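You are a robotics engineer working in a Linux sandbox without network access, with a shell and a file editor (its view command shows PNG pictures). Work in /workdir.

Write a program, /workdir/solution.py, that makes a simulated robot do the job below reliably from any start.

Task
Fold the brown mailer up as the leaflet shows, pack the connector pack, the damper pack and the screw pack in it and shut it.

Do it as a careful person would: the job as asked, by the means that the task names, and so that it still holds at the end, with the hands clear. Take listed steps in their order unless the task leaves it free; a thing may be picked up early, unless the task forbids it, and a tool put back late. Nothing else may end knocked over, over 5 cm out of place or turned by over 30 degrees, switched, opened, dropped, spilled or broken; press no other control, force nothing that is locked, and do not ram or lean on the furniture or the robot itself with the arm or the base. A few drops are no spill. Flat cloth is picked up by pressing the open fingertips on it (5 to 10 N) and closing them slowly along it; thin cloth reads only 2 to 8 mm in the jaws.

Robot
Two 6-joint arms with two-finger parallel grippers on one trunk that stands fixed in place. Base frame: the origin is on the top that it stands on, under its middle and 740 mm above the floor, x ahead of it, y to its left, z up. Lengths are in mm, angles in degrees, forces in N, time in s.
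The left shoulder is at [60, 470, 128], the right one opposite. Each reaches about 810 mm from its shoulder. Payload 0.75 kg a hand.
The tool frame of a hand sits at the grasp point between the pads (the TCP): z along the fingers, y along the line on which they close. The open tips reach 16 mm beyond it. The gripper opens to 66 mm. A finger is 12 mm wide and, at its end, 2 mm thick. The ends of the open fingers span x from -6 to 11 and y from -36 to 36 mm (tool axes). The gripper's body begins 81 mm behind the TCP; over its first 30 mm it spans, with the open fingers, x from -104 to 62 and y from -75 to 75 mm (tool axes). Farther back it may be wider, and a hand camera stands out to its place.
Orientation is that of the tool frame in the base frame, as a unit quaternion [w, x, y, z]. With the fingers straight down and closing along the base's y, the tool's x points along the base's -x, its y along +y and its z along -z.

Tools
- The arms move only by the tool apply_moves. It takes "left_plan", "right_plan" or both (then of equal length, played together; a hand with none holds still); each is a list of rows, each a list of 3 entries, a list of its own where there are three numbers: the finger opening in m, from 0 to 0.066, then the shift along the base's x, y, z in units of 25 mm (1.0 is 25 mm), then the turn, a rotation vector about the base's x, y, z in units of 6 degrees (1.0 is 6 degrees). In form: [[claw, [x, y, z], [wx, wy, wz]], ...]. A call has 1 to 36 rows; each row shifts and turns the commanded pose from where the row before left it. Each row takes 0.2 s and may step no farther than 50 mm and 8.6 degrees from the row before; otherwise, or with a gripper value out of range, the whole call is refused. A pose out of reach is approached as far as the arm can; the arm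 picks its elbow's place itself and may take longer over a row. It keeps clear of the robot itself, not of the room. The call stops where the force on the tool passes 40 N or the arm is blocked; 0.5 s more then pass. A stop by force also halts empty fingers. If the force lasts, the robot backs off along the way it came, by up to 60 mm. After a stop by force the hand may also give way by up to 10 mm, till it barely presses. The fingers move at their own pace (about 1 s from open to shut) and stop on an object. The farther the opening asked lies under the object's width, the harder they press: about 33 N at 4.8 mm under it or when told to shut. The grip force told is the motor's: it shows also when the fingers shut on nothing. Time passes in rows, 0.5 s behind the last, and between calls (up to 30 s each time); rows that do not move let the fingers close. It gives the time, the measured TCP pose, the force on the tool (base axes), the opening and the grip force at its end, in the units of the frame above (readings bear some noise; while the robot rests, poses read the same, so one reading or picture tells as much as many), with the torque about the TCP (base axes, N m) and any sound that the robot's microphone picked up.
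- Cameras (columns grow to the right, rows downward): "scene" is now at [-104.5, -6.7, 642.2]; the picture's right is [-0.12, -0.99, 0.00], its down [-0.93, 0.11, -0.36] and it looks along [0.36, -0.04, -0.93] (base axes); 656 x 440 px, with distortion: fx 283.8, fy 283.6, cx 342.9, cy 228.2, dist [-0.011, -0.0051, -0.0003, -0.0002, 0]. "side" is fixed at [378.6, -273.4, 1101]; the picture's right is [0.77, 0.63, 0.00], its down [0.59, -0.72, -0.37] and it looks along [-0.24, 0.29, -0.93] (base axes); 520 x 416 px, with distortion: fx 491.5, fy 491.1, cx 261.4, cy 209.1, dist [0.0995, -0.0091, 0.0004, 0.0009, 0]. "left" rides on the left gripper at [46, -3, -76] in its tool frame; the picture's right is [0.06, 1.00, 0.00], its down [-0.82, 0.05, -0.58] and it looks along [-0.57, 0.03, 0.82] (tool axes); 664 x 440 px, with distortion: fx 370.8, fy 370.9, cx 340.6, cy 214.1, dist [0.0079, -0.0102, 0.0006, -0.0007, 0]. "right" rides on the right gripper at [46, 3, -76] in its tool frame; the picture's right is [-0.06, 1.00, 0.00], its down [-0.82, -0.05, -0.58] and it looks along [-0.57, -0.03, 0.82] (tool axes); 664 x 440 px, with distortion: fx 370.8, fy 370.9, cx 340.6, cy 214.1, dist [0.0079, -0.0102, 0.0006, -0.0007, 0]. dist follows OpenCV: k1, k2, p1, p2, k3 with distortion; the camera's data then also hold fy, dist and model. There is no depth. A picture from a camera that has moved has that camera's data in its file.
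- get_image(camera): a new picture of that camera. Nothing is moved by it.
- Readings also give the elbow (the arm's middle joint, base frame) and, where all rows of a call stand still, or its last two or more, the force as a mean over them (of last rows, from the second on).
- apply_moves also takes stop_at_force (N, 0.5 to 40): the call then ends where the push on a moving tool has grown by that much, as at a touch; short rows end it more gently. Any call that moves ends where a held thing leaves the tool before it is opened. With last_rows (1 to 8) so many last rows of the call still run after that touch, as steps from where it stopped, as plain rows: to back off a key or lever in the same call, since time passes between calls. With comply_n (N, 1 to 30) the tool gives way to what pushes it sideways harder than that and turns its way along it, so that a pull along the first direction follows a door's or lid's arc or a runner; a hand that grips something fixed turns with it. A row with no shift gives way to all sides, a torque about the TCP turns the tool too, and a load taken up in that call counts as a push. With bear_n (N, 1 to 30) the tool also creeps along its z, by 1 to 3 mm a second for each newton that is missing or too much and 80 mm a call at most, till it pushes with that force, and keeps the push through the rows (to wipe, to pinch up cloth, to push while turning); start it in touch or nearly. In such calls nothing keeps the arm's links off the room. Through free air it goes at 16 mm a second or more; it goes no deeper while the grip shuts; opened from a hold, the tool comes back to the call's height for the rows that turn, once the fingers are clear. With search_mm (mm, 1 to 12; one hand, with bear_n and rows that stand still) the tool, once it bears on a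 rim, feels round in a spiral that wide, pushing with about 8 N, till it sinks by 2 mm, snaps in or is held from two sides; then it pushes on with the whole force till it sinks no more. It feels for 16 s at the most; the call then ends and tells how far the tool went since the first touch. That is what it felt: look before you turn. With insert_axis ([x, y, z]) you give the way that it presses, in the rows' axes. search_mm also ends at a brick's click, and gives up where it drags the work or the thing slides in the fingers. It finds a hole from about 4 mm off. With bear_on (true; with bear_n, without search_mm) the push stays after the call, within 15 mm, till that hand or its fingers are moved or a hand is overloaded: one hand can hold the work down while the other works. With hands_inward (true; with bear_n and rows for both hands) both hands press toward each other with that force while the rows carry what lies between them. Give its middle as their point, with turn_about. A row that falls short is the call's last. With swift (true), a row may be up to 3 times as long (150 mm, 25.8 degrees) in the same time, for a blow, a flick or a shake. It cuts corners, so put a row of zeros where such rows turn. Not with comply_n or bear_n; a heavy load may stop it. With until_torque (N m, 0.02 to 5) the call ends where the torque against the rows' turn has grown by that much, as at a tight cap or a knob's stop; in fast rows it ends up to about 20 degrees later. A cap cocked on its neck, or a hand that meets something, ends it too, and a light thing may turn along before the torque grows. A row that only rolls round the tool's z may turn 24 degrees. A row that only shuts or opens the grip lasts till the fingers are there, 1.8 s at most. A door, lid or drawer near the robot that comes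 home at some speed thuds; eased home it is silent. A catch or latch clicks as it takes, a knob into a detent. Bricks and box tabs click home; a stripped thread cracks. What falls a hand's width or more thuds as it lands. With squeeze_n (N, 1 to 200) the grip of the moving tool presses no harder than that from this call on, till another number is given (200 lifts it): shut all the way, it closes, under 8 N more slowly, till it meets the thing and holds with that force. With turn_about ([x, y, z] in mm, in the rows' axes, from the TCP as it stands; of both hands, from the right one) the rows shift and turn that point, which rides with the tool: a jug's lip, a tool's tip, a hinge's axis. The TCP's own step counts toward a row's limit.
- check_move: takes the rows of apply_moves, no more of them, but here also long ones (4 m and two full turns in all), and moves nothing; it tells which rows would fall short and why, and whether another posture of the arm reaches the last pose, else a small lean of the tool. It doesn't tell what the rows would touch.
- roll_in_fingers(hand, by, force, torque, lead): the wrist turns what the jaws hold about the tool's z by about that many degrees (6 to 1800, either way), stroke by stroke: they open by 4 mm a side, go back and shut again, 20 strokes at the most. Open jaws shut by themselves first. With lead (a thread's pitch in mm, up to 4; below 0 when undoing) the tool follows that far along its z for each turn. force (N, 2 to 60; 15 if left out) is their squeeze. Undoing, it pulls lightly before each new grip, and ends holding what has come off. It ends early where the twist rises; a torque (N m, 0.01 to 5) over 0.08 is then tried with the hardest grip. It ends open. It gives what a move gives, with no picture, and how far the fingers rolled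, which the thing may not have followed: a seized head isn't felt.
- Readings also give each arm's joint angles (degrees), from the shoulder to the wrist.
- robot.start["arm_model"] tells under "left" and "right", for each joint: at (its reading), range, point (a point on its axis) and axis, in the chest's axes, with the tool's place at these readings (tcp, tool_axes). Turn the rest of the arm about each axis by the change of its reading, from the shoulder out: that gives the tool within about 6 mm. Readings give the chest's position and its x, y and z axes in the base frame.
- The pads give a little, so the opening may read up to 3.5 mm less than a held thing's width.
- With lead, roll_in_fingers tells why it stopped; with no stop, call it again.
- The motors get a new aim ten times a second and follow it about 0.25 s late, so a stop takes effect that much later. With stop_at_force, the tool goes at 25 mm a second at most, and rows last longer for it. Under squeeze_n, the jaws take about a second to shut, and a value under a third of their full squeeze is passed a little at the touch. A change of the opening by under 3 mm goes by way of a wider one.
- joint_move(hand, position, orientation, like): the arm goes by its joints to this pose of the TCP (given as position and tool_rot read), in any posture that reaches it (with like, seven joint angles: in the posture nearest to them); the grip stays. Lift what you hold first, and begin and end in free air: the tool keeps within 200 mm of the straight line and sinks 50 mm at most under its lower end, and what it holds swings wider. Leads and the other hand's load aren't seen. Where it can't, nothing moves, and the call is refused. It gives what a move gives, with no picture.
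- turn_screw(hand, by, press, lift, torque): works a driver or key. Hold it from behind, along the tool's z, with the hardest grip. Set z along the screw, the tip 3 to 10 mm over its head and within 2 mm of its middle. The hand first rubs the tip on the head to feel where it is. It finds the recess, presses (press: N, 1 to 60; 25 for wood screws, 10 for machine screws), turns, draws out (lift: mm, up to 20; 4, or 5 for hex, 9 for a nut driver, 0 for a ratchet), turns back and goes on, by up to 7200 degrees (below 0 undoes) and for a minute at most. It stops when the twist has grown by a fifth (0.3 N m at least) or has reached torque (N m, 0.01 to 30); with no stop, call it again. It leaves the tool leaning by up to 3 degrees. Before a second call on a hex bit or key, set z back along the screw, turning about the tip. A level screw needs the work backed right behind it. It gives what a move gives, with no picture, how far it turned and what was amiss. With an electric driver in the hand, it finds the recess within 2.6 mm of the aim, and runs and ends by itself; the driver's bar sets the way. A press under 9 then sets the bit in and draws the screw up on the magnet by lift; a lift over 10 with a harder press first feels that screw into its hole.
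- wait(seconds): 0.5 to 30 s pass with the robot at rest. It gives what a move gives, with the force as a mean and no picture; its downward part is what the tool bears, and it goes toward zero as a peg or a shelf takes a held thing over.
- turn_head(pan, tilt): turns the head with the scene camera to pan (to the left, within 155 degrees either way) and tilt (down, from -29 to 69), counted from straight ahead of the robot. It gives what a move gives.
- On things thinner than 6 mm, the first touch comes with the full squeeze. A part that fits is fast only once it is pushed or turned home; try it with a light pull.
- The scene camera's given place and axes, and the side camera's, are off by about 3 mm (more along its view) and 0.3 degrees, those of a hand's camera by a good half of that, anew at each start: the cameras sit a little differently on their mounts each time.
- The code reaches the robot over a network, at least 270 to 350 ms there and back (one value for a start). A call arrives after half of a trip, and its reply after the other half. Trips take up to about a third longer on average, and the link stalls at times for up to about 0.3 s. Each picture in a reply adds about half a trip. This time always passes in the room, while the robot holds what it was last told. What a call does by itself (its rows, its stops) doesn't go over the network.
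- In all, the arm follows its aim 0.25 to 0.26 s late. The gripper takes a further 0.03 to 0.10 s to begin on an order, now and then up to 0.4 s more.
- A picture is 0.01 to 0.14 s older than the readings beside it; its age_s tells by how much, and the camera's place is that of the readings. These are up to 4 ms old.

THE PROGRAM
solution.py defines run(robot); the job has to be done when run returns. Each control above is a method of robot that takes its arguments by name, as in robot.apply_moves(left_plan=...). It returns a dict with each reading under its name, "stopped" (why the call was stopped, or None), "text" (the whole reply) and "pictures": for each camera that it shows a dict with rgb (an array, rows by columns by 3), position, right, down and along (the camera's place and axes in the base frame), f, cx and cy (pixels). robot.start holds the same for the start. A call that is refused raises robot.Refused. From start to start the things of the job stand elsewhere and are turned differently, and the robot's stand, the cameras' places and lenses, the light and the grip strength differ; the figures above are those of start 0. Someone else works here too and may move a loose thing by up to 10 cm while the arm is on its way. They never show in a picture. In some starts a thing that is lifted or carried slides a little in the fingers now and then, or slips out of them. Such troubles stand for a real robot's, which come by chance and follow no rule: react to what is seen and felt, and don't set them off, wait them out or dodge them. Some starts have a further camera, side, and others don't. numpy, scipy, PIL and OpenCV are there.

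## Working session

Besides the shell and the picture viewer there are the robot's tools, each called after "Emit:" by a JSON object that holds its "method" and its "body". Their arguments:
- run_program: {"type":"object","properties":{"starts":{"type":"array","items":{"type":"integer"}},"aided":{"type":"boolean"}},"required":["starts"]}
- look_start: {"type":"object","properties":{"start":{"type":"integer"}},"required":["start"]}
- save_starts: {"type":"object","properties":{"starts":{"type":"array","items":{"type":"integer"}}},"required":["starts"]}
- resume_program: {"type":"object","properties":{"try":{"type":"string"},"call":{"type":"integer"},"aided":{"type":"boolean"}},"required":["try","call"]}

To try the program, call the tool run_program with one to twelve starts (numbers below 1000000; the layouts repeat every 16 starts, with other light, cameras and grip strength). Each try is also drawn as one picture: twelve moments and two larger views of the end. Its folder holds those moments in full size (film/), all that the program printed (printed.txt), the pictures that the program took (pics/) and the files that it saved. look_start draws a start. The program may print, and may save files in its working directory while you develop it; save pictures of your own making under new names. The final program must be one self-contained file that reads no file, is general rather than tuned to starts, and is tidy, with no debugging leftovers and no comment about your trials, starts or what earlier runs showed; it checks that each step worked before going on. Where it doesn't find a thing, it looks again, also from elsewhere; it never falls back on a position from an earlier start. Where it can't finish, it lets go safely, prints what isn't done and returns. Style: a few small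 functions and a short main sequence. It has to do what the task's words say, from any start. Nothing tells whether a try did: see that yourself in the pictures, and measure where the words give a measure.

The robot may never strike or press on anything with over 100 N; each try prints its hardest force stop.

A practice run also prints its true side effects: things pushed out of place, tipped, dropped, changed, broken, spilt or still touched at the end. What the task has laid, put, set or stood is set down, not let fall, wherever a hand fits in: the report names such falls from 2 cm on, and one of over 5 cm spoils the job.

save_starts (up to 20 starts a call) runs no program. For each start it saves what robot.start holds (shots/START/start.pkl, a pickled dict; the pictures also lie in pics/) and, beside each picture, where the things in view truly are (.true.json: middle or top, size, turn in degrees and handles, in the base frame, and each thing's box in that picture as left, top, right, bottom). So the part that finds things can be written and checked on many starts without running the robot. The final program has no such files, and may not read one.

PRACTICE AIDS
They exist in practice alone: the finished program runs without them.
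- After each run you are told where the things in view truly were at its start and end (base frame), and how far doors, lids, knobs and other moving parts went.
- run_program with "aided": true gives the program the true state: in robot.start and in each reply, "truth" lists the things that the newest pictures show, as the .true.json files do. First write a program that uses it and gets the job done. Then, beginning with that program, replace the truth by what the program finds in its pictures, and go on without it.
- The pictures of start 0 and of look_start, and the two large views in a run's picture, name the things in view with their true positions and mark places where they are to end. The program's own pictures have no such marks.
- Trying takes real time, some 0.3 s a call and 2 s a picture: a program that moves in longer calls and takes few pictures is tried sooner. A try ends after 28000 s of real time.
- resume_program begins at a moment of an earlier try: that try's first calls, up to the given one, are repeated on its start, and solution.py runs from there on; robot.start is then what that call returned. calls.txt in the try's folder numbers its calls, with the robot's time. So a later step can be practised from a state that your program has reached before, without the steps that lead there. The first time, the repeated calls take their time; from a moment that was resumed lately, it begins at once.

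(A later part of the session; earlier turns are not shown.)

```bash
cd /workdir/dev && cat vis.py
```

```text
def blank():
    """The mailer's panels, name: (parent, point on the crease, its axis, clockwise outline), as they lie flat."""
    def both(half): return half + [(x, -y) for x, y in half[::-1]]
    panels = {'base': (None, None, None, both([(-59.2, 98.2), (59.2, 98.2)])),
              'front': ('base', (59.2, 0), (0, -1), both([(59.2, 95), (121.5, 95)])),
              'back': ('base', (-59.2, 0), (0, 1), both([(-122, 95), (-59.2, 95)])),
              'lid': ('back', (-122, 0), (0, 1), both([(-235, 87), (-122, 87)])),
              'tuck': ('lid', (-235, 0), (0, 1), both([(-291, 62), (-285, 75), (-272, 81), (-235, 81)]))}
    ear = [(61.1, 95), (61.1, 149), (104, 149), (118, 124), (119, 95)]
    for h in NAME:
        for name, parent, y, outline in (
                ('front ear', 'front', 95, ear), ('back ear', 'back', 95, [(-x, y) for x, y in ear[::-1]]),
                ('outer', 'base', 98.2, [(-60, 98.2), (-60, 161.4), (60, 161.4), (60, 98.2)]),
                ('top', ('outer', h), 161.4, [(-56, 161.4), (-56, 168.2), (56, 168.2), (56, 161.4)]),
                ('inner', ('top', h), 168.2, [(-56, 168.2), (-53, 229.5), (53, 229.5), (56, 168.2)]),
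                ('wing', 'lid', 87, [(-229, 87), (-210, 140), (-172, 140), (-152, 130), (-135, 113), (-126, 97), (-125, 87)])):
            panels[name, h] = (parent, (0, h * y), (h, 0), [(x, h * y) for x, y in outline[::h]])
    return panels


PANELS = blank()


def folded(box, angles):
    """For each panel, the frame that takes it from the flat blank to where it is at these crease angles."""
    frames = {'base': box}
    for name, (parent, point, axis, _) in PANELS.items():
        if parent:
            frames[name] = frames[parent].hinged((*point, 1.5), (*axis, 0), angles[name]) if angles.get(name) else frames[parent]
    return frames


def rim(outline):
    """Points along an outline, and the outward normals there."""
    points, normals = [], []
    for a, b in zip(outline, outline[1:] + outline[:1]):
        side = vec(*b, 0) - (*a, 0)
        n = max(1, int(np.linalg.norm(side) / 5))
        points += [(*a, 1.5) + side * (i + .5) / n for i in range(n)]
        normals += [vec(-side[1], side[0], 0) / np.linalg.norm(side)] * n
    return np.array(points), np.array(normals)


RIMS = {name: rim(panel[3]) for name, panel in PANELS.items()}


def sample(image, px):
    found = cv2.remap(image, np.float32(px).reshape(len(px), -1, 2), None, cv2.INTER_LINEAR, borderMode=cv2.BORDER_REPLICATE)
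    return found.reshape(px.shape[:-1] + image.shape[2:])


class View:
    """A picture with its camera."""

    def __init__(self, picture, hand=None, reading=None):
        self.hand, self.reading = hand, reading
        self.picture = picture  # DBG
        self.told = self.camera = Frame(vec(*picture['position']), Rot.from_matrix(np.transpose([picture[k] for k in ('right', 'down', 'along')])))
        self.focal, self.middle = vec(picture['f'], picture.get('fy', picture['f'])), vec(picture['cx'], picture['cy'])
        self.dist = picture.get('dist', [0] * 5)
        self.rgb = cv2.GaussianBlur(np.float32(picture['rgb']), (0, 0), .8)
        self.warmth = (self.rgb[..., 0] - self.rgb[..., 2]) / (self.rgb.sum(2) + 30)
        bright = self.rgb.max(2)
        dark = cv2.morphologyEx(np.uint8((bright < .42 * np.percentile(bright, 90)) & (abs(self.warmth) < .1)), cv2.MORPH_OPEN, np.ones((5, 5)))
        self.dark = np.float32(cv2.dilate(dark, np.ones((9, 9))))

    def pixels(self, points):
        p = (points - self.camera.at) @ self.camera.rot.as_matrix()
        x, y = np.moveaxis(p[..., :2] / np.maximum(p[..., 2:], 5), -1, 0)
        k1, k2, p1, p2, k3 = self.dist
        r = np.minimum(x * x + y * y, 2.5)
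        k = 1 + k1 * r + k2 * r ** 2 + k3 * r ** 3 + 2 * p1 * y + 2 * p2 * x
        return np.stack([x * k + p2 * r, y * k + p1 * r], -1) * self.focal + self.middle

    def shows(self, px):
        """Which of these pixels are in the picture and not on one of the robot's dark limbs."""
        return np.all((px > 2) & (px < vec(*self.dark.shape[::-1]) - 3), -1) & (sample(self.dark, px) < .1)

    def silhouette(self, frames):
        mask = np.zeros_like(self.dark)
        for name, frame in frames.items():
            corners = frame.world([(*p, z) for p in PANELS[name][3] for z in (0, 3)])
            cv2.fillConvexPoly(mask, cv2.convexHull(np.int32(self.pixels(corners).round())), 1)
        return mask

    def contour(self, frames, reach):
        """Per panel: its points on the model's silhouette, their pixels, the outward direction and reach (mm) in pixels."""
        mask = self.silhouette(frames)
        for name, frame in frames.items():
            points, normals = RIMS[name]
            eye = frame.local(self.camera.at) - points
            points = points - np.outer(np.sign(eye[:, 2] * (eye * normals).sum(1)), (0, 0, 1.5))
            px = self.pixels(frame.world(points))
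            out = (self.pixels(frame.world(points + np.cross(normals, (0, 0, 1)))) - px) @ [[0, -1], [1, 0]] * np.sign(eye[:, 2:])
            out /= np.linalg.norm(out, axis=1, keepdims=True) + 1e-9
            span = np.clip(reach * self.focal[0] / np.linalg.norm(eye, axis=1, keepdims=True), 2, 60)
            good = (sample(mask, px + 3 * out) + sample(mask, px + (span + 2) * out) < .1) & self.shows(px)
            if good.any():
                yield name, points[good], px[good], out[good], span[good]

    def step(self, px, out):
        """How much warmer the colour is on the inner side of these pixels than on the outer."""
        return sample(self.warmth, px - out) - sample(self.warmth, px + out)

    def matches(self, frames, reach):
        """Pairs the model's silhouette with the card's edge near it."""
        for name, points, px, out, span in self.contour(frames, reach):
            probes = px + np.multiply.outer(np.linspace(-1, 1, 41), out * span)
            drop = self.step(probes, 1.5 * out)
            edge = probes[drop.argmax(0), np.arange(len(px))]
            good = (drop.max(0) > .045) & self.shows(edge)
            if good.any():
                yield self, name, points[good], edge[good], (out / span)[good]

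    def agreement(self, frames):
        """The share of the model's silhouette that lies on an edge of the card."""
        steps = [self.step(px, 2 * out) for _, _, px, out, _ in self.contour(frames, 2)]
        return np.mean(np.concatenate(steps + [np.zeros(10)]) > .045)


class Eyes:
    """Keeps a model of the mailer, and of the errors of joints and cameras, fitted to pictures."""

    def __init__(self, arms):
        self.arms = arms
        self.mounts = {h: np.zeros(6) for h in (L, R, None)}
        self.mailer = {**dict.fromkeys(PANELS, 0.), 'place': vec(180, -40, 0)}

    @property
    def box(self): return flat(*self.mailer['place'])

    def look(self, h=None):
        name = NAME.get(h, 'scene')
        return self.aim(View(self.arms.robot.get_image(camera=name)['pictures'][name], h, h and self.arms.reading(h)))

    def aim(self, view):
        h, camera = view.hand, view.told
        if h:
            camera = with_offsets(h, view.reading, self.arms.offsets[h]).carry(view.reading.relative(camera))
        view.camera = camera.carry(Frame(self.mounts[h][:3], Rot.from_rotvec(self.mounts[h][3:], degrees=True)))
        return view

    def fit(self, views, free, reaches=(16, 12, 8, 6, 4, 3, 2, 2)):
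        """Adjusts free, a list of (dict, key, spread), to the pictures."""
        starts = [np.copy(store[key]) for store, key, _ in free]
        x = np.zeros(sum(s.size for s in starts))

        def adopt(x):
            for (store, key, spread), start, part in zip(free, starts, np.split(x, np.cumsum([s.size for s in starts]))):
                store[key] = start + spread * part.reshape(start.shape)
            for view in views:
                self.aim(view)
            return folded(self.box, self.mailer)

        def misses(x):
            frames = adopt(x)
            return 4 * np.concatenate([((view.pixels(frames[name].world(points)) - edge) * out).sum(1)
                                       for view, name, points, edge, out in pairs])
        for reach in reaches:
            frames = adopt(x)
            pairs = [pair for view in views for pair in view.matches(frames, reach)]
            if not pairs:
                break
            miss = misses(x)
            slopes = np.array([misses(x + .01 * unit) - miss for unit in np.eye(len(x))]) / .01
            change = np.zeros_like(x)
            for _ in range(8):
                weighted = slopes * .3 / (1 + (miss + change @ slopes) ** 2)
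                change = -np.linalg.solve(weighted @ slopes.T + np.eye(len(x)), weighted @ miss + x)
            x = x + change
        adopt(x)

    def calibrate(self, views):
        free = [(self.mailer, 'place', vec(8, 8, 2)), (self.mounts, None, vec(3, 3, 5, .3, .3, .3))]
        for h in NAME:
            free += [(self.arms.offsets, h, vec(1, 1, 1, 3, 3, 3)), (self.mounts, h, vec(2, 2, 3, .2, .2, .2))]
        self.fit(views, free, (25, 20, 14, 10, 6, 4, 2, 1.5, 1.5))

    def search(self, view, far=160, turn=60):
        """Puts the model where its silhouette suits the picture best, within far mm and turn degrees."""
        shifts = np.arange(-far, far + 1, 8)
        grid = np.array([(x, y, 0) for x in shifts for y in shifts])
        best = []
        for yaw in np.arange(-turn, turn + 1, 4):
            place = self.mailer['place'] + (0, 0, yaw)
            frames = folded(flat(*place), self.mailer)
            steps = [view.step(view.pixels(frames[name].world(points[::3]) + grid[:, None]), 4 * out[::3])
                     for name, points, _, out, _ in view.contour(frames, 8)]
            score = np.clip(np.hstack(steps), -.15, .15).mean(1)
            best.append((score.max(), *place + grid[score.argmax()]))
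        self.mailer['place'] = vec(*max(best)[1:])

    def locate(self, hands, *creases):
        """Measures where the mailer is and how far these creases are bent."""
        views = [self.look(h) for h in (None, *hands)]
        before = dict(self.mailer)  # DBG
        free = [(self.mailer, 'place', vec(10, 10, 3))] + [(self.mailer, c, 15) for c in creases]
        self.fit(views, free)
        if views[0].agreement(folded(self.box, self.mailer)) < .7:
            self.search(views[0])
            self.fit(views, free)
        note_fit(self, views, creases, before)  # DBG
        return self.box


def table_edge(view):
    """The x at which the table's colour ends."""
    xs = np.arange(220, 520)
    profile = np.percentile(sample(view.warmth, view.pixels(vec(*[[(x, y, 0) for y in range(-350, 200, 5)] for x in xs]))), 15, axis=1)
    return xs[4 + np.argmax(profile[8:] - profile[:-8])]


PACKS = {'connector': (70, 52, 32), 'damper': (90, 28, 22), 'screw': (60, 40, 20)}
HUES = {'connector': (-.6, .8, -.2), 'damper': (-.7, 0, .7), 'screw': (.1, .03, -.13)}


def labels(image, length, width):
    """The white rectangles of about that size in an image, each with its misfit."""
    white = 2 * image.min(2) - image.max(2)
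    for level in range(12, 220, 6):
        for blob in cv2.findContours(np.uint8(white > level), cv2.RETR_LIST, cv2.CHAIN_APPROX_SIMPLE)[0]:
            middle, (a, b), yaw = cv2.minAreaRect(blob)
            a, b, yaw = (a, b, yaw) if a > b else (b, a, yaw + 90)
            misfit = abs(a - length) + abs(b - width) + 50 * (1 - cv2.contourArea(cv2.convexHull(blob)) / (a * b + 1))
            if misfit < 14:
                yield misfit, middle, vec(a, b), yaw


def frame_colour(image, middle, size, yaw):
    """The name of the pack whose colour frames this label."""
    def patch(margin):
        corners = np.int32(cv2.boxPoints((middle, tuple(size + margin), yaw)).round())
        return cv2.fillConvexPoly(np.zeros(image.shape[:2], np.uint8), corners, 1) > 0
    frame, label = (c / (c.sum(1, keepdims=True) + 30) for c in (image[patch(5) & ~patch(0)], image[patch(-4)]))
    return max(HUES, key=lambda name: np.percentile((frame - label.mean(0)) @ HUES[name], 75))


def find_pack(view, name, x, y, far):
    """Where a pack lies within far mm of (x, y), on the board or lower down; None if it is not seen."""
    rows, columns = np.mgrid[-far:far, -far:far]
    found = []
    for floor in (12, 1):
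        length, width, height = PACKS[name]
        top = sample(view.rgb, view.pixels(np.dstack([x + columns, y + rows, np.full(rows.shape, floor + height)])))
        found += [(misfit, *middle, yaw % 180 - 180, floor) for misfit, middle, size, yaw in labels(top, .93 * length, .83 * width)
                  if frame_colour(top, middle, size, yaw) == name]
    note_pack(view, name, found, x - far, y - far)  # DBG
    return flat(*min(found)[1:4]).shifted(x - far, y - far, min(found)[4]) if found else None
```

```bash
cd /workdir/dev && cat dbg.py real.py sum.sh l.sh all.sh loc.py; cat e9.py
```

```text
import pickle
np.set_printoptions(precision=1, suppress=True, linewidth=200)
_log = open('log.txt', 'w')
def log(*a): print(*a, file=_log, flush=True)
TT = {}
def tr(r):
    for t in r.get('truth', []):
        n = t['name'].replace('brown mailer ', '').replace('left', 'R').replace('right', 'L')
        TT[''.join(w[0] for w in n.split()) if ' ' in n else n] = t
def true_box(): m = TT['bm']; return flat(m['centre'][0], m['centre'][1], (m['yaw'] - 90 + 115) % 180 - 115)
_shown = {}
def state(full=False):
    if 'bm' not in TT: return ''
    m = TT['bm']; now = {n: round(t['now']) for n, t in sorted(TT.items()) if 'now' in t}; now['box'] = '%.0f,%.0f,%.0f/%.0f/%.0f' % (*m['centre'], true_box().yaw, m['tilt'])
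    new = {n: v for n, v in now.items() if (v != _shown.get(n) or full if n == 'box' else abs(v - (0 if full else _shown.get(n, 0))) > 1)}
    _shown.update(new); return ' '.join('%s=%s' % x for x in new.items()) + ('' if full else tabs())
def tabs(last={}):
    out = ''
    for c in 'LR':
        a = np.cumsum([TT.get(c + k, {}).get('now', 0) for k in ('ow', 'wt', 'iw')]); p = ' tab%s(%.1f %.1f)' % (c, 98.2 + cos(a) @ (63.2, 6.8, 63), 1.5 + sin(a) @ (63.2, 6.8, 63))
        if a[2] > 235 and last.get(c) != p: out += p; last[c] = p
    return out
HIST = []
def note_joints(h, q, seen={}):
    HIST.append(('row', h, q))
    if (h == L and q[1] * abs(sin(q[0])) < -27 or q[4] < 14 or q[4] > 123 or abs(q[3]) > 165 or abs(q[5]) > 165 or q[1] > 67 or q[2] > 168 or q[2] < 30): _low[h] = q
_low = {}
def note(s, hands):
    tr(s.now); HIST.extend(('end', h, joints(h, s.reading(h)), s.force(h)) for h in hands)
    if _low: log('   !! joints', _low); _low.clear()
    extra = [l for l in s.now['text'].split('\n') if not l.startswith(('clock', 'left_', 'right_', 'chest', 'head', 'left joints', 'right joints'))]
    if extra: log('   !!', ' | '.join(extra)[:300])
    if FRESH and not hasattr(s.robot, 'snap'): tr(s.robot.get_image(camera=FRESH))
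    B = true_box() if 'bm' in TT else flat(0, 0, 0); f = lambda v: '(%d %d %d)' % tuple(np.round(v))
    log('%.0f' % s.now['clock'], *['%s%s e%s r%.0f F%s g%.0f' % (NAME[h][0], f(B.local(s.pose(h).at)), f(B.rot.inv().apply(s.pose(h).at - s.goal[h].at)), np.degrees((s.pose(h).rot * s.goal[h].rot.inv()).magnitude()), f(B.rot.inv().apply(s.force(h))), s.pose(h).gap) for h in hands], '|', state())
def snap(arms, label='', **kw):
    if hasattr(arms.robot, 'snap'): arms.robot.snap(label, **kw)
    elif SNAP: tr(arms.robot.get_image(camera=SNAP)); log('  #', label, state())
SNAP = 'side'; FRESH = None
def draw(eyes, view, scale=1, crop=None):
    im = cv2.resize(view.rgb[..., ::-1].astype('uint8'), None, fx=scale, fy=scale, interpolation=cv2.INTER_AREA if scale < 1 else cv2.INTER_CUBIC)
    for n, f in folded(eyes.box, eyes.mailer).items():
        cv2.polylines(im, [np.int32(((view.pixels(f.world([(*p, 1.5) for p in PANELS[n][3]])) + .5) * scale - .5) * 8)], True, (0, 255, 0), 1, cv2.LINE_AA, 3)
    if crop:
        c = view.pixels(eyes.box.world((-20, 0, 40))) * scale; im = cv2.getRectSubPix(im, crop, tuple(map(float, c)))
    return im
SHORT = {'fw': 'front', 'bw': 'back', 'lid': 'lid', 'tf': 'tuck'}
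for _h, _c in ((L, 'L'), (R, 'R')): SHORT.update({_c + k: (v, _h) for k, v in dict(fe='front ear', be='back ear', ow='outer', wt='top', iw='inner', lw='wing').items()})
def true_angles(): return {SHORT[n]: t['now'] for n, t in TT.items() if n in SHORT}
class Counted:
    def __init__(s, robot, n): s._r, s.n, s.start, s.Refused = robot, n, robot.start, robot.Refused
    def __getattr__(s, k):
        if k.startswith('_') or k == 'snap': raise AttributeError(k)
        def call(**kw): s.n += 1; r = getattr(s._r, k)(**kw); tr(r); return r
        return call
def run_steps(robot, a, b, saved):
    import base64, traceback, copy
    if saved:
        A, E, n, T = pickle.loads(base64.b64decode(saved)); TT.update(T); arms = Arms.__new__(Arms); arms.__dict__ = {'clicks': 0, **unpack(A)}; arms.robot = Counted(robot, n); eyes = Eyes(arms); eyes.__dict__.update(unpack(E)); eyes.mailer = {**dict.fromkeys(PANELS, 0.), **eyes.mailer}
    else: arms = Arms(Counted(robot, 0)); eyes = Eyes(arms); tr(robot.start)
    try:
        for i in range(a, min(b + 1, len(STEPS))):
            log('==', i, getattr(STEPS[i], '__name__', ''), 'call', arms.robot.n, state(True)); STEPS[i](arms, eyes)
            A = {k: v for k, v in arms.__dict__.items() if k != 'robot'}; A['now'] = {k: v for k, v in arms.now.items() if k not in ('pictures', 'truth')}
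            pickle.dump((pack_up(A), pack_up({k: v for k, v in eyes.__dict__.items() if k not in ('arms', 'views')}), arms.robot.n, TT), open('st%d.pkl' % (i + 1), 'wb'))
    except Trouble as e: log('TROUBLE', e); snap(arms)
    except Exception: log(traceback.format_exc()[-900:])
    pickle.dump(HIST, open('hist.pkl', 'wb')); log('== end call', arms.robot.n, state(True))
def pack_up(o): return {k: pack_up(v) for k, v in o.items()} if isinstance(o, dict) else ('F', o.at, o.rot.as_quat(), o.gap) if isinstance(o, Frame) else o
def unpack(o): return {k: unpack(v) for k, v in o.items()} if isinstance(o, dict) else Frame(o[1], Rot.from_quat(o[2]), o[3]) if isinstance(o, tuple) and len(o) == 4 and isinstance(o[0], str) else o
_seen = []
def note_fit(eyes, views, creases, before):
    T = true_angles(); B = true_box() if 'bm' in TT else eyes.box; back = {v: k for k, v in SHORT.items()}
    log('  see %d' % len(_seen), eyes.mailer['place'], 'err', eyes.mailer['place'] - (*B.at[:2], B.yaw), *['%s %.0f(%.0f)' % (back[c], eyes.mailer[c], T.get(c, np.nan)) for c in creases], 'q', *['%.2f' % v.agreement(folded(eyes.box, eyes.mailer)) for v in views])
    pickle.dump(dict(views=[(v.picture, v.hand, pack_up(v.reading)) for v in views], offsets=eyes.arms.offsets, mounts=eyes.mounts, before=before, after=dict(eyes.mailer), creases=creases, true=dict(T, place=vec(*B.at[:2], B.yaw)), hands={h: pack_up(eyes.arms.pose(h)) for h in NAME}, TT=TT), open('see%02d.pkl' % len(_seen), 'wb')); _seen.append(0)
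    if CHEAT:
        for c in creases:
            if abs(eyes.mailer[c] - T[c]) > 10: eyes.mailer[c] = T[c]; log('   !! cheat', back[c])
CHEAT = False
def note_pack(view, name, found, x, y, n=[0]):
    t = TT.get(name[0] + 'p', dict(centre=[0, 0, 0], yaw=0, tilt=0)); n[0] += 1
    pickle.dump(dict(picture=view.picture, camera=pack_up(view.camera), name=name, true=t), open('pk%02d.pkl' % n[0], 'wb'))
    b = min(found, default=None)
    log('  pack', n[0], name, NAME.get(view.hand, 'scene'), 'true %.0f,%.0f,%.0f/%.0f/%.0f' % (*t['centre'], t['yaw'], t['tilt']), b and 'fit %.1f floor %d err %.0f %.0f %.0f' % (b[0], b[4], b[1] + x - t['centre'][0], b[2] + y - t['centre'][1], (b[3] - t['yaw'] + 90) % 180 - 90))
def note_held(arms, name):
    tr(arms.robot.get_image(camera='left')); t = TT.get(name[0] + 'p')
    if t: log('  held', arms.pose(L).local(vec(*t['centre'])), t['tilt'])
"""real.py first last [run folder with st<first>.pkl] [K=V ...]"""
import sys, base64, pickle, glob
a, b = int(sys.argv[1]), int(sys.argv[2]); rest = sys.argv[3:]; saved = ''
if a:
    d = sorted(glob.glob('/workdir/runs/%s*' % rest.pop(0)))[0]; raw = open('%s/st%d.pkl' % (d, a), 'rb').read(); saved = base64.b64encode(raw).decode(); print('resume', d.split('/')[-1], 'call', pickle.loads(raw)[2])
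src = ''.join(open('/workdir/dev/%s.py' % n).read() for n in ('lib', 'dbg', 'vis', 'steps'))
open('/workdir/solution.py', 'w').write(src + '\n' + '\n'.join(rest) + '\ndef run(robot): run_steps(robot, %d, %d, %r)\n' % (a, b, saved))
#!/bin/bash
# sum.sh run: the state at the end and all that was amiss
for d in /workdir/runs/$1_*; do echo "-- ${d##*/}"; grep -E '^==|!!|TROUBLE|Error|RETRY' $d/log.txt | sed -E 's/^== ([0-9]+) .*/[\1]/; s/ *!! *//; s/; the commanded pose.*//; s/ \| stops so far[^|]*//; s/^stops so far[^|]*\|? ?//' | cut -c1-${2:-170} | tr '\n' ' '; echo; done
#!/bin/bash
python3 /workdir/dev/loc.py "$@" | cut -c1-200 | grep -vE '^   !! HIT ((back wall/foot|pole/tuck flap|pole/lid) [0-5]\.[0-9],? ?)+$'
#!/bin/bash
# all.sh last layouts...
last=$1; shift
for n in "$@"; do echo "-- $n"; python3 /workdir/dev/loc.py 1 $last n=$n | grep -E '^==|!!|TROUBLE|Error' | sed -E 's/^== ([0-9]+) .*/[\1]/; s/ *!! *//' | grep -v '^HIT left rail/lid [0-9.]*$' | cut -c1-150 | tr '\n' ' '; echo; done
"""loc.py first last [key=value...]: run steps locally; the state before each step is cached"""
import sys, os, pickle, copy, traceback; os.chdir('/workdir/dev'); sys.path.insert(0, '.')
from sim import Sim
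exec(''.join(open(n + '.py').read() for n in ('lib', 'dbg', 'vis', 'steps')))
log = print
Arms.settle = lambda s, h: None
class Eyes(Eyes):
    edge = 335
    def locate(s, *a, **k): B = true_box(); s.mailer = dict(true_angles(), place=vec(*B.at[:2], B.yaw)); return B
    def look(s, h=None): pass
def find_pack(view, name, *a): t = TT[name[0] + 'p']; return flat(*t['centre'][:2], t['yaw'] % 180 - 180).shifted(z=12)
a, b = int(sys.argv[1]), int(sys.argv[2]); kw = eval('dict(%s)' % ','.join(sys.argv[3:])); cols = kw.pop('cols', 3)
if 'n' in kw: kw = dict(pickle.load(open('layouts.pkl', 'rb'))[kw.pop('n')], **kw)
if a <= 1 or kw: sim = Sim(**kw); arms = Arms(sim)
else: arms = pickle.load(open('/tmp/st%d.pkl' % a, 'rb')); sim = arms.robot; sim.film = []
tr(arms.now); eyes = Eyes(arms); eyes.edge = sim.edge; eyes.locate()
try:
    for i in range(max(a, 1), min(b + 1, len(STEPS))):
        print('==', i, getattr(STEPS[i], '__name__', ''), state(True)); HIST.append(('step', i)); STEPS[i](arms, eyes); pickle.dump(arms, open('/tmp/st%d.pkl' % (i + 1), 'wb'))
except Trouble as e: print('TROUBLE', e); sim.snap('trouble'); sim.snap('trouble', az=-100, el=50)
pickle.dump(HIST, open('/tmp/hist.pkl', 'wb')); print('== end', state(True))
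if sim.film: sim.save('/workdir/m0.png', cols)
def roll_test(arms, eyes, h=L):
    box, clicks = eyes.box, arms.clicks
    def roll(b):
        r, pitch = np.interp(b, [90, 150], [35, 57]), np.interp(b, [0, 90, 140], [35, 52, 90])
        y, z = 98.2 - 6.8 * sin(min(b, 90)) - (r - 3) * sin(b) + 2 * cos(b), 64.7 + 6.8 * cos(min(b, 90)) + r * cos(b) + 2 * sin(b)
        return over_side(box, h, y, z, pitch, 58 if b < 90 else (103 - y) / sin(pitch))
    for b in ((20, 45, 70, 90), (110, 130, 150), (160,)):
        arms.move({h: [roll(x) for x in b]}, step=8, loose=True)
    def clamp(z, gap): return box.hand((10, 98, z), -90, 93, -90, gap, h)
    for z, g in ((15, 22), (18, 14), (18, 0), (8, 0), (8, 12), (8, 26)): arms.move({h: clamp(z, g)}, rest=2, loose=True)
STEPS[7] = roll_test
```

```bash
cd /workdir/dev && cat sim.py | head -220; ls /workdir /workdir/runs | tail -40
```

```text
"""Own rough model of the robot and the mailer, for planning."""
import numpy as np, mujoco, cv2, time
from scipy.spatial.transform import Rotation as Rot
from scipy.spatial import ConvexHull
np.set_printoptions(precision=1, suppress=True, linewidth=200)
A = lambda *v: np.array(v, float)
S = lambda v: ' '.join('%.6g' % x for x in np.ravel(v))
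def rect(x0, x1, y0, y1): return [(x0, y0), (x1, y0), (x1, y1), (x0, y1)]
def panels():
    P = {'base': (None, (0, 0), None, 0, rect(-59.2, 59.2, -98.2, 98.2)),
         'front wall': ('base', (59.2, 0), (0, -1, 0), 190, rect(59.2, 121.5, -95, 95)),
         'back wall': ('base', (-59.2, 0), (0, 1, 0), 190, rect(-122, -59.2, -95, 95)),
         'lid': ('back wall', (-122, 0), (0, 1, 0), 174, rect(-235, -122, -87, 87)),
         'tuck flap': ('lid', (-235, 0), (0, 1, 0), 162, [(-235, -81), (-235, 81), (-272, 81), (-285, 75), (-291, 62), (-291, -62), (-285, -75), (-272, -81)])}
    for n, s in (('left', -1), ('right', 1)):
        M = lambda pts: [(x, y * s) for x, y in pts]
        ear = [(63, 98), (119, 98), (118, 124), (104, 149), (63, 149)]
        P[n + ' front ear'] = ('front wall', (90, 95 * s), (s, 0, 0), 58, M(ear))
        P[n + ' back ear'] = ('back wall', (-90, 95 * s), (s, 0, 0), 58, M([(-x, y) for x, y in ear]))
        P[n + ' outer wall'] = ('base', (0, 98.2 * s), (s, 0, 0), 118, M(rect(-60, 60, 98.2, 161.4)))
        P[n + ' wall top'] = (n + ' outer wall', (0, 161.4 * s), (s, 0, 0), 112, M(rect(-56, 56, 161.4, 168.2)))
        P[n + ' inner wall'] = (n + ' wall top', (0, 168.2 * s), (s, 0, 0), 112, M([(-56, 168.2), (56, 168.2), (53, 228.5), (-53, 228.5)]))
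        P[n + ' lid wing'] = ('lid', (-180, 87 * s), (s, 0, 0), 104, M([(-125, 87), (-126, 97), (-135, 113), (-172, 140), (-210, 140), (-229, 87)]))
    return P
def boxv(x0, x1, y0, y1, z0, z1): return np.array([(x, y, z) for x in (x0, x1) for y in (y0, y1) for z in (z0, z1)], float)
FINGER = np.array([(x, y, 16) for x in (-2, 10) for y in (0, 1.8)] + [(x, y, 0) for x in (-6, 13) for y in (0.2, 7)] + [(x, y, -39) for x in (-20, 27) for y in (4, 25)] + [(x, y, z) for x in (-24, 30) for y in (6, 26) for z in (-49, -78)], float)
HAND = {'rail': boxv(-20, 26, -75, 75, -105, -78), 'lump': boxv(-104, -20, -26, 26, -135, -82), 'cam': boxv(26, 62, -20, 20, -104, -72), 'motor': boxv(-25, 25, -35, 35, -205, -105)}
PACKS = {'screw pack': ((60, 40, 20), (.85, .7, .1)), 'connector pack': ((70, 52, 32), (.1, .4, .15)), 'damper pack': ((90, 28, 22), (.1, .2, .5))}
def ik(h, p, R, q0=None):
    w = p - R.apply([0, 0, 199.7]) - A(60, 470 if h == 'left' else -470, 128)
    az = np.arctan2(w[1], w[0]); r = np.hypot(w[0], w[1]); d = np.linalg.norm(w)
    if d > 605: return None, 'far'
    up = np.arctan2(r, w[2]) - np.arccos((305.9**2 + d * d - 300**2) / (2 * 305.9 * d))
    el = np.pi - np.arccos((305.9**2 + 300**2 - d * d) / (2 * 305.9 * 300))
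    a, b, c = (Rot.from_euler('ZY', [az, up + el]).inv() * R).as_euler('ZYZ')
    wr = lambda x: (x + np.pi) % (2 * np.pi) - np.pi
    o = np.arctan2(60, 300); best = None
    for v in (A(a, b, c), A(wr(a + np.pi), -b, wr(c + np.pi))):
        if q0 is not None: v = q0[3:] + wr(v - q0[3:])
        q = np.r_[az, up - o, el + o, v]
        if best is None or (q0 is not None and abs(q - q0).sum() < abs(best - q0).sum()): best = q
    D = np.degrees(best)
    bad = (D < A(-175, -104, 2, -175, -105, -175)) | (D > A(175, 70, 178, 175, 126, 175))
    return best, ('limit %s' % D if bad.any() else None)
def sag(q):
    _, a, b, c, d, _ = (q + np.eye(7, 6) * .01745).T; cos, sin = np.cos, np.sin
    height = 486 * cos(a) - 97 * sin(a) + (351 + 100 * cos(d)) * cos(a + b) - 100 * sin(a + b) * sin(d) * cos(c)
    return np.radians((height[6] - height[:6]) * (0, .092, .068, .266, .139, 0))
class Refused(Exception): pass
class Sim:
    Refused = Refused
    def __init__(s, box=(165, -93, -15), board=(127, 284, 85), edge=335, angles={}, seed=0, err=0., mu=.6, plast=.48, out=print):
        s.rng = np.random.default_rng(seed); s.out = out; s.plast = plast; s.edge = edge
        s.shapes = {}; assets = []
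        def geom(name, v, rgb, extra='', box=False):
            v = np.asarray(v, float); s.shapes[name] = (v, rgb)
            if box: return '<geom name="%s" type="box" pos="%s" size="%s" %s/>' % (name, S((v.min(0) + v.max(0)) / 2000), S(np.ptp(v, axis=0) / 2000), extra)
            assets.append('<mesh name="%s" vertex="%s"/>' % (name, S(v / 1000)))
            return '<geom name="%s" type="mesh" mesh="%s" %s/>' % (name, name, extra)
        s.P = P = panels()
        def panel(n):
            par, o, ax, L, pts = P[n]; v = np.array([(x - o[0], y - o[1], z) for x, y in pts for z in (-1.5, 1.5)])
            isbox = len(pts) == 4 and 'inner' not in n
            g = geom(n, v, (.75, .55, .33), 'density="165" friction="%g .002 .0001"' % mu, isbox) + ''.join(panel(c) for c in P if P[c][0] == n)
            if par is None: return '<body name="base" pos="%s" euler="0 0 %g"><freejoint/>%s</body>' % (S(A(box[0], box[1], 1.5) / 1000), np.radians(box[2]), g)
            return '<body name="%s" pos="%s"><joint name="%s" axis="%s" armature="2e-5" damping="%g" frictionloss="%g" solreffriction=".004 1" solimpfriction=".999 .9999 .001" range="-3 %g"/>%s</body>' % (n, S(A(o[0] - P[par][1][0], o[1] - P[par][1][1], 0) / 1000), n, S(ax), L * 1e-4, L * 1e-4, 1.83 if 'inner' in n or 'top' in n else 3.1, g)
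        W = panel('base') + geom('table', boxv(-450, edge, -640, 640, -25, 0), (.3, .42, .52), 'friction=".5"', True)
        ring = lambda r, z, c=(0, 0): [(c[0] + r * np.cos(a), c[1] + r * np.sin(a), z) for a in np.arange(8) * np.pi / 4]
        W += geom('foot', ring(49, 5) + ring(49, 50), (.3, .3, .3)) + geom('neck', ring(33, 50) + ring(28, 110, (-10, 0)), (.2, .2, .2)) + geom('pole', ring(20, 50) + ring(20, 560, (-95, 0)), (.35, .35, .42))
        W += '<body name="parts board" pos="%s" euler="0 0 %g"><freejoint/>%s</body>' % (S(A(board[0], board[1], 6) / 1000), np.radians(board[2]), geom('parts board', boxv(-70, 70, -120, 120, -6, 6), (.7, .5, .28), 'mass=".25"', True))
        for i, (n, (sz, col)) in enumerate(PACKS.items()):
            a = np.radians(board[2]); c = A(board[0] + (i - 1) * 79 * np.sin(a), board[1] - (i - 1) * 79 * np.cos(a), 12 + sz[2] / 2); e = A(*sz) / 2
            W += '<body name="%s" pos="%s" euler="0 0 %g"><freejoint/>%s</body>' % (n, S(c / 1000), a, geom(n, boxv(-e[0], e[0], -e[1], e[1], -e[2], e[2]), col, 'mass=".05"', True))
        act = ''; dark = (.16, .16, .16); eq = ''
        for h, y in (('left', 470), ('right', -470)):
            W += geom(h + ' plate', ring(100, 0, (60, y)) + ring(100, 20, (60, y)), dark)
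            ct = 'contype="%d" conaffinity="%d" mass=".15" friction="1 .005 .0001"' % ((2, 5) if h == 'left' else (4, 3))
            J = lambda i, ax, d, ar, f: '<joint name="%s%d" axis="%s" damping="%g" armature="%g" frictionloss="%g"/>' % (h, i, ax, d, ar, f)
            B = lambda n, p: '<body name="%s %s" pos="%s" gravcomp="1">' % (h, n, p)
            G = lambda n, v, box=True, e='': geom(h + ' ' + n, v, dark, ct + e, box)
            W += B('b1', S([.06, y / 1000, .128])) + J(0, '0 0 1', 5.76, .1, .15) + J(1, '0 1 0', 20, .395, 2.35) + G('upper', boxv(-20, 20, -45, 45, 0, 320))
            W += B('b2', '.06 0 .3') + J(2, '0 1 0', 18.5, .383, 1.7) + J(3, '0 0 1', 4, .14, .25) + G('fore', boxv(-20, 20, -28, 28, 0, 290))
            W += B('b3', '0 0 .3') + J(4, '0 1 0', 4, .02, .25) + J(5, '0 0 1', .9, .01, .05) + '<inertial pos="0 0 .1" mass=".1" diaginertia="1e-4 1e-4 1e-4"/>' + B('tool', '0 0 .1997')
            W += ''.join(G(n, v) for n, v in HAND.items())
            for k, sg in enumerate((1, -1)):
                W += B('f%d' % k, '0 0 0') + '<joint name="%sf%d" type="slide" axis="0 %d 0" armature=".25" damping="60"/>' % (h, k, sg) + G('finger%d' % k, FINGER * A(1, sg, 1), False, ' condim="4"') + '</body>'
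            W += '</body>' * 4
            eq += '<joint joint1="%sf0" joint2="%sf1" solref=".004 1"/>' % (h, h)
            act += ''.join('<position joint="%s%d" kp="%g"/>' % (h, i, k) for i, k in enumerate((55, 265, 227, 50, 50, 10.4))) + '<position joint="%sf0" kp="27500" forcerange="-66 66"/>' % h
        xml = '<mujoco><compiler angle="radian"/><option timestep=".002" cone="elliptic" impratio="100" integrator="implicitfast"/><default><geom solref=".005 1" solimp=".97 .995 .001"/></default><asset>%s</asset><worldbody>%s</worldbody><equality>%s</equality><actuator>%s</actuator></mujoco>' % (''.join(assets), W, eq, act)
        s.m = m = mujoco.MjModel.from_xml_string(xml); s.d = d = mujoco.MjData(m)
        s.names = [n for n in P if n != 'base']
        s.cj = np.array([m.joint(n).id for n in s.names]); s.cq = m.jnt_qposadr[s.cj]
        s.My = np.array([P[n][3] * 7e-4 for n in s.names]); s.rest = np.zeros(len(s.cj)); s.el = np.full(len(s.cj), 8.); s.locked = set()
        for n, a in angles.items():
            i = s.names.index(n); d.qpos[s.cq[i]] = np.radians(a); s.rest[i] = a * .87; s.el[i] = 8 + abs(s.rest[i]) * (1 / plast - 1)
        s.H = {}
        for k, (h, p) in enumerate((('left', A(315, 483, 230)), ('right', A(395, -469, 203)))):
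            R = Rot.from_euler('y', 180, degrees=True); q = ik(h, p, R)[0]; a = m.joint(h + '0').qposadr[0]
            bias = np.radians(s.rng.normal(size=6) * A(.25, .25, .3, 1, .8, 2)) * err
            d.qpos[a:a + 6] = q + bias + sag(q); d.qpos[a + 6:a + 8] = .033; d.ctrl[7 * k:7 * k + 7] = np.r_[q + bias + sag(q), .033]
            s.H[h] = dict(p=p, R=R, q=q, g=.066, a=a, v=m.joint(h + '0').dofadr[0], c=7 * k, bias=bias)
        s.faces = {}
        for n, (v, rgb) in s.shapes.items():
            hull = ConvexHull(v); F = []
            for e in np.unique(np.round(hull.equations, 4), axis=0):
                p = v[abs(v @ e[:3] + e[3]) < .12]; c = p.mean(0); u = p[0] - c; w = np.cross(e[:3], u)
                F.append((p[np.argsort(np.arctan2((p - c) @ w, (p - c) @ u))], e[:3]))
            s.faces[n] = F
        s.film = []; s.hits = {}; s.sounds = []; s.head = (0, 63)
        s.run(.3); s.start = s.reply()
    def crease(s):
        th = np.degrees(s.d.qpos[s.cq]); x = th - s.rest
        flow = np.sign(x) * np.maximum(abs(x) - np.where(x * s.rest >= 0, 8 + abs(s.rest) * (1 / s.plast - 1), 8 + .25 * abs(s.rest)), 0) * s.plast
        s.rest += flow; s.el = np.maximum(s.el, 8 + abs(s.rest) * (1 / s.plast - 1))
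        k = s.My / np.radians(s.el); ref = np.radians(s.rest)
        for side in ('left', 'right'):
            i = s.names.index(side + ' outer wall')
            if side not in s.locked and th[i + 1] + th[i + 2] > 160:
                b = s.d.body('base'); w = s.d.body(side + ' inner wall'); sg = 1 if side == 'right' else -1
                e = b.xmat.reshape(3, 3).T @ (w.xpos + w.xmat.reshape(3, 3) @ A(0, sg * .0628, 0) - b.xpos) * 1000
                if abs(e[1]) > 89.5 and e[2] < 2: s.locked.add(side); s.sounds.append('click')
            if side in s.locked: k[i:i + 3] = 2; ref[i:i + 3] = np.pi / 2
        s.m.jnt_stiffness[s.cj] = k; s.m.qpos_spring[s.cq] = ref
    def run(s, T):
        m, d = s.m, s.d; f = np.zeros(6)
        for i in range(int(round(T / .02))):
            for H in s.H.values():
                c = H['c']; d.ctrl[c:c + 6] += (H['q'] + sag(H['q']) + H['bias'] - d.ctrl[c:c + 6]) * .17
                d.ctrl[c + 6] += np.clip((H['g'] / 2 if H['g'] > 0 else -.0024) - d.ctrl[c + 6], -.0007, .0007)
            s.crease(); mujoco.mj_step(m, d, 10)
        for i in range(d.ncon):
            g = d.contact.geom[i]
            if max(m.geom_contype[g]) > 1 or any(m.geom(j).name in ('foot', 'pole') for j in g) or sorted(m.geom(j).name in s.P for j in g) == [0, 1] and any(m.geom(j).name in ['parts board', *PACKS] for j in g):
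                mujoco.mj_contactForce(m, d, i, f); k = tuple(sorted((m.geom(j).name for j in g), key=lambda n: -m.geom(n).contype[0]))
                s.hits[k] = max(s.hits.get(k, 0), f[0])
    def read(s, h):
        H = s.H[h]; q = s.d.qpos[H['a']:H['a'] + 6] - H['bias']
        R1 = Rot.from_euler('ZY', q[:2]); R2 = Rot.from_euler('ZY', [q[0], q[1] + q[2]]); R = R2 * Rot.from_euler('ZYZ', q[3:])
        return A(60, 470 if h == 'left' else -470, 128) + R1.apply([60, 0, 300]) + R2.apply([0, 0, 300]) + R.apply([0, 0, 199.7]), R, q
    def force(s, h):
        H = s.H[h]; jp = np.zeros((3, s.m.nv)); jr = jp.copy(); mujoco.mj_jacBody(s.m, s.d, jp, jr, s.m.body(h + ' tool').id); v = slice(H['v'], H['v'] + 6)
        tau = np.clip(s.d.qfrc_actuator[v], -s.m.dof_frictionloss[v], s.m.dof_frictionloss[v]) * A(2.5, .3, .3, .3, .3, .3); mujoco.mj_rnePostConstraint(s.m, s.d)
        F = sum(s.d.cfrc_ext[s.m.body(h + ' ' + n).id, 3:] for n in ('tool', 'f0', 'f1', 'b2'))
        return F - np.linalg.lstsq(np.vstack([jp[:, v], jr[:, v]]).T, tau, rcond=.02)[0][:3] + s.rng.normal(size=3) * .4
    def truth(s):
        T = []
        for n in ['base', 'parts board'] + list(PACKS):
            b = s.d.body(n); R = b.xmat.reshape(3, 3)
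            T.append(dict(name='brown mailer' if n == 'base' else n, centre=list(np.round(b.xpos * 1000).tolist()), yaw=round(np.degrees(np.arctan2(R[1, 0], R[0, 0]))) + 90. * (n == 'base'), tilt=round(np.degrees(np.arccos(min(1, R[2, 2]))))))
        return T + [dict(name='brown mailer ' + n, now=round(float(np.degrees(a)), 1)) for n, a in zip(s.names, s.d.qpos[s.cq])]
    def reply(s, stopped=None, note=''):
        r = dict(clock=s.d.time, stopped=stopped, truth=s.truth(), pictures={})
        for h, H in s.H.items():
            p, R, q = s.read(h); r[h + '_position'] = p.tolist(); r[h + '_tool_rot'] = np.roll(R.as_quat(), 1).tolist(); r[h + '_wrist_force'] = s.force(h).tolist()
            r[h + '_finger_gap'] = round(max(0, float(s.d.qpos[H['a'] + 6]) * 2000), 1); r[h + '_joint angles'] = np.insert(np.degrees(q) * (A(-1, 1, 1, -1, 1, -1) if h == 'left' else 1), 2, 0).tolist()
        bad = ['%s/%s %.1f' % (*k, v) for k, v in s.hits.items() if v > (.05 if 'left ' in k[0] or 'right ' in k[0] else 6) and ('finger' not in k[0] or 'finger' in k[1] or k[1] not in s.P and k[1] not in PACKS)]
        r['text'] = '\n'.join(['clock'] + [x for x in (stopped, note, 'HIT ' + ', '.join(bad) if bad else '', 'sound: a click' if s.sounds else '') if x]); s.hits = {}; s.sounds = []
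        return r
    def apply_moves(s, left_plan=None, right_plan=None, stop_at_force=None, squeeze_n=None, swift=False, bear_n=None):
        plans = {h: p for h, p in (('left', left_plan), ('right', right_plan)) if p}; s.run(.2); stopped = None; note = ''
        N = len(next(iter(plans.values()))); F0 = {h: s.force(h) for h in plans}; k = 3 if swift else 1
        if N > 36 or any(np.linalg.norm(r[1]) > 2.001 * k or np.linalg.norm(r[2]) * 6 > (24 if np.linalg.norm(r[1]) < .01 else 8.6 * k) for p in plans.values() for r in p): raise Refused('row')
        if squeeze_n:
            for h in plans: s.m.actuator_forcerange[s.H[h]['c'] + 6, 0] = -2 * min(squeeze_n, 33)
        for i in range(N):
            st = {h: (s.H[h]['p'], s.H[h]['R']) for h in plans}
            n = max(2, int(np.ceil(max(np.linalg.norm(p[i][1]) for p in plans.values()) * 10))) if stop_at_force else 2
            for j in range(1, n + 1):
                slow = 1
                for h, p in plans.items():
                    if bear_n:
                        z = s.H[h]['R'].apply([0, 0, 1]); st[h] = (st[h][0] + z * np.clip((bear_n + 2 + s.force(h) @ z) * .2, -4, 1.6), st[h][1])
                    H = s.H[h]; P = st[h][0] + A(*p[i][1]) * 25 * j / n; R = Rot.from_rotvec(A(*p[i][2]) * 6 * j / n, degrees=True) * st[h][1]
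                    q, why = ik(h, P, R, H['q'])
                    if why: note = '%s row %d out of reach: %s' % (h, i, why); break
                    slow = max(slow, abs(q - H['q']).max() / .2)
                    if slow > 3: s.hits[(h + ' wrist', 'flip')] = slow
                    H.update(p=P, R=R, q=q, g=p[i][0])
                s.run(.1 * slow)
                for h in plans:
                    F = s.force(h)
                    if np.linalg.norm(F) > 40 or stop_at_force and np.linalg.norm(plans[h][i][1]) > 0 and -(F - F0[h]) @ A(*plans[h][i][1]) / np.linalg.norm(plans[h][i][1]) > stop_at_force + 4:
                        stopped = 'force on %s %s' % (h, F)
                        if np.linalg.norm(F) > 40: p, R, q = s.read(h); s.H[h].update(p=p, R=R, q=q)
                if stopped or note: break
            if stopped or note: break
        s.run(.5); r = s.reply(stopped, note); s.run(.16); return r
    def wait(s, seconds): s.run(seconds + .3); return s.reply()
    def turn_head(s, pan, tilt): s.head = pan, tilt; return s.reply()
    def get_image(s, camera): return dict(pictures={camera: None}, truth=s.truth())
    def render(s, pos, right, down, along, f, w, h):
        img = np.full((h, w, 3), 90, np.uint8); Z = np.zeros((h, w), np.float32); C = np.array([right, down, along]); light = A(.3, .45, .84)
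        for n, F in s.faces.items():
            b = s.m.geom(n).bodyid[0]; R = s.d.xmat[b].reshape(3, 3); o = s.d.xpos[b] * 1000; rgb = A(*s.shapes[n][1])
            for p, nl in F:
                q = (p @ R.T + o - pos) @ C.T; nw = R @ nl; nc = C @ nw; k = q[0] @ nc
                if k >= -1e-6 or q[:, 2].max() < 20: continue
                if q[:, 2].min() < 20:
                    Q = []
                    for a, c in zip(q, np.roll(q, -1, 0)):
                        if a[2] >= 20: Q.append(a)
                        if (a[2] >= 20) != (c[2] >= 20): Q.append(a + (c - a) * (20 - a[2]) / (c[2] - a[2]))
                    q = np.array(Q)
                uv = q[:, :2] / q[:, 2:] * f + (w / 2, h / 2); x0, y0 = np.clip(uv.min(0) - 1, 0, (w, h)).astype(int); x1, y1 = np.clip(uv.max(0) + 2, 0, (w, h)).astype(int)
                if x1 <= x0 or y1 <= y0: continue
                M = np.zeros((y1 - y0, x1 - x0), np.uint8); pp = np.round((uv - (x0, y0)) * 16).astype(np.int32); cv2.fillConvexPoly(M, pp, 1, 8, 4); cv2.polylines(M, [pp], True, 2, 1, 8, 4)
                iz = (nc[0] * (np.arange(x0, x1) - w / 2)[None] / f + nc[1] * (np.arange(y0, y1) - h / 2)[:, None] / f + nc[2]) / k; iz = np.minimum(iz, 1 / q[:, 2].min())
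                ok = (M > 0) & (iz > Z[y0:y1, x0:x1]); Z[y0:y1, x0:x1][ok] = iz[ok]
                col = (rgb * (1.25 if n in s.P and nl[2] > .5 else 1) + .12 * (rgb[0] < .2)) * (.72 + .28 * nw @ light) * 255
                img[y0:y1, x0:x1][ok] = np.clip(col * np.where(M[ok] == 2, .6, 1)[:, None], 0, 255)
        return img
    def snap(s, label='', az=-20, el=25, dist=620, at=(0, 0, 55)):
        b = s.d.body('base'); c = b.xpos * 1000 + at; a, e = np.radians([az, el]); v = -A(np.cos(a) * np.cos(e), np.sin(a) * np.cos(e), np.sin(e)); r = np.cross(v, [0, 0, 1]); r /= np.linalg.norm(r)
        im = s.render(c - v * dist, r, np.cross(v, r), v, 480, 400, 300); cv2.putText(im, '%s %.0fs' % (label, s.d.time), (3, 14), 0, .45, (255, 255, 0)); s.film.append(im)
    def save(s, path='m0.png', cols=3):
        F = s.film + [np.zeros_like(s.film[0])] * (-len(s.film) % cols)
        cv2.imwrite(path, np.vstack([np.hstack(F[i:i + cols]) for i in range(0, len(F), cols)])[:, :, ::-1])
020_start6
021_start6
022_start6
023_start6
024_start6
025_start6
026_start6
027_start6
028_start6
029_start6
030_start6
031_start6
032_start6
033_start6
034_start0
034_start1
034_start10
034_start14
034_start15
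034_start2
035_start0
035_start1
035_start10
035_start14
035_start15
035_start2
036_start6
037_start1
037_start10
037_start12
037_start14
037_start15
037_start2
038_start1
038_start10
038_start14
038_start15
038_start2
039_start1
040_start1
```

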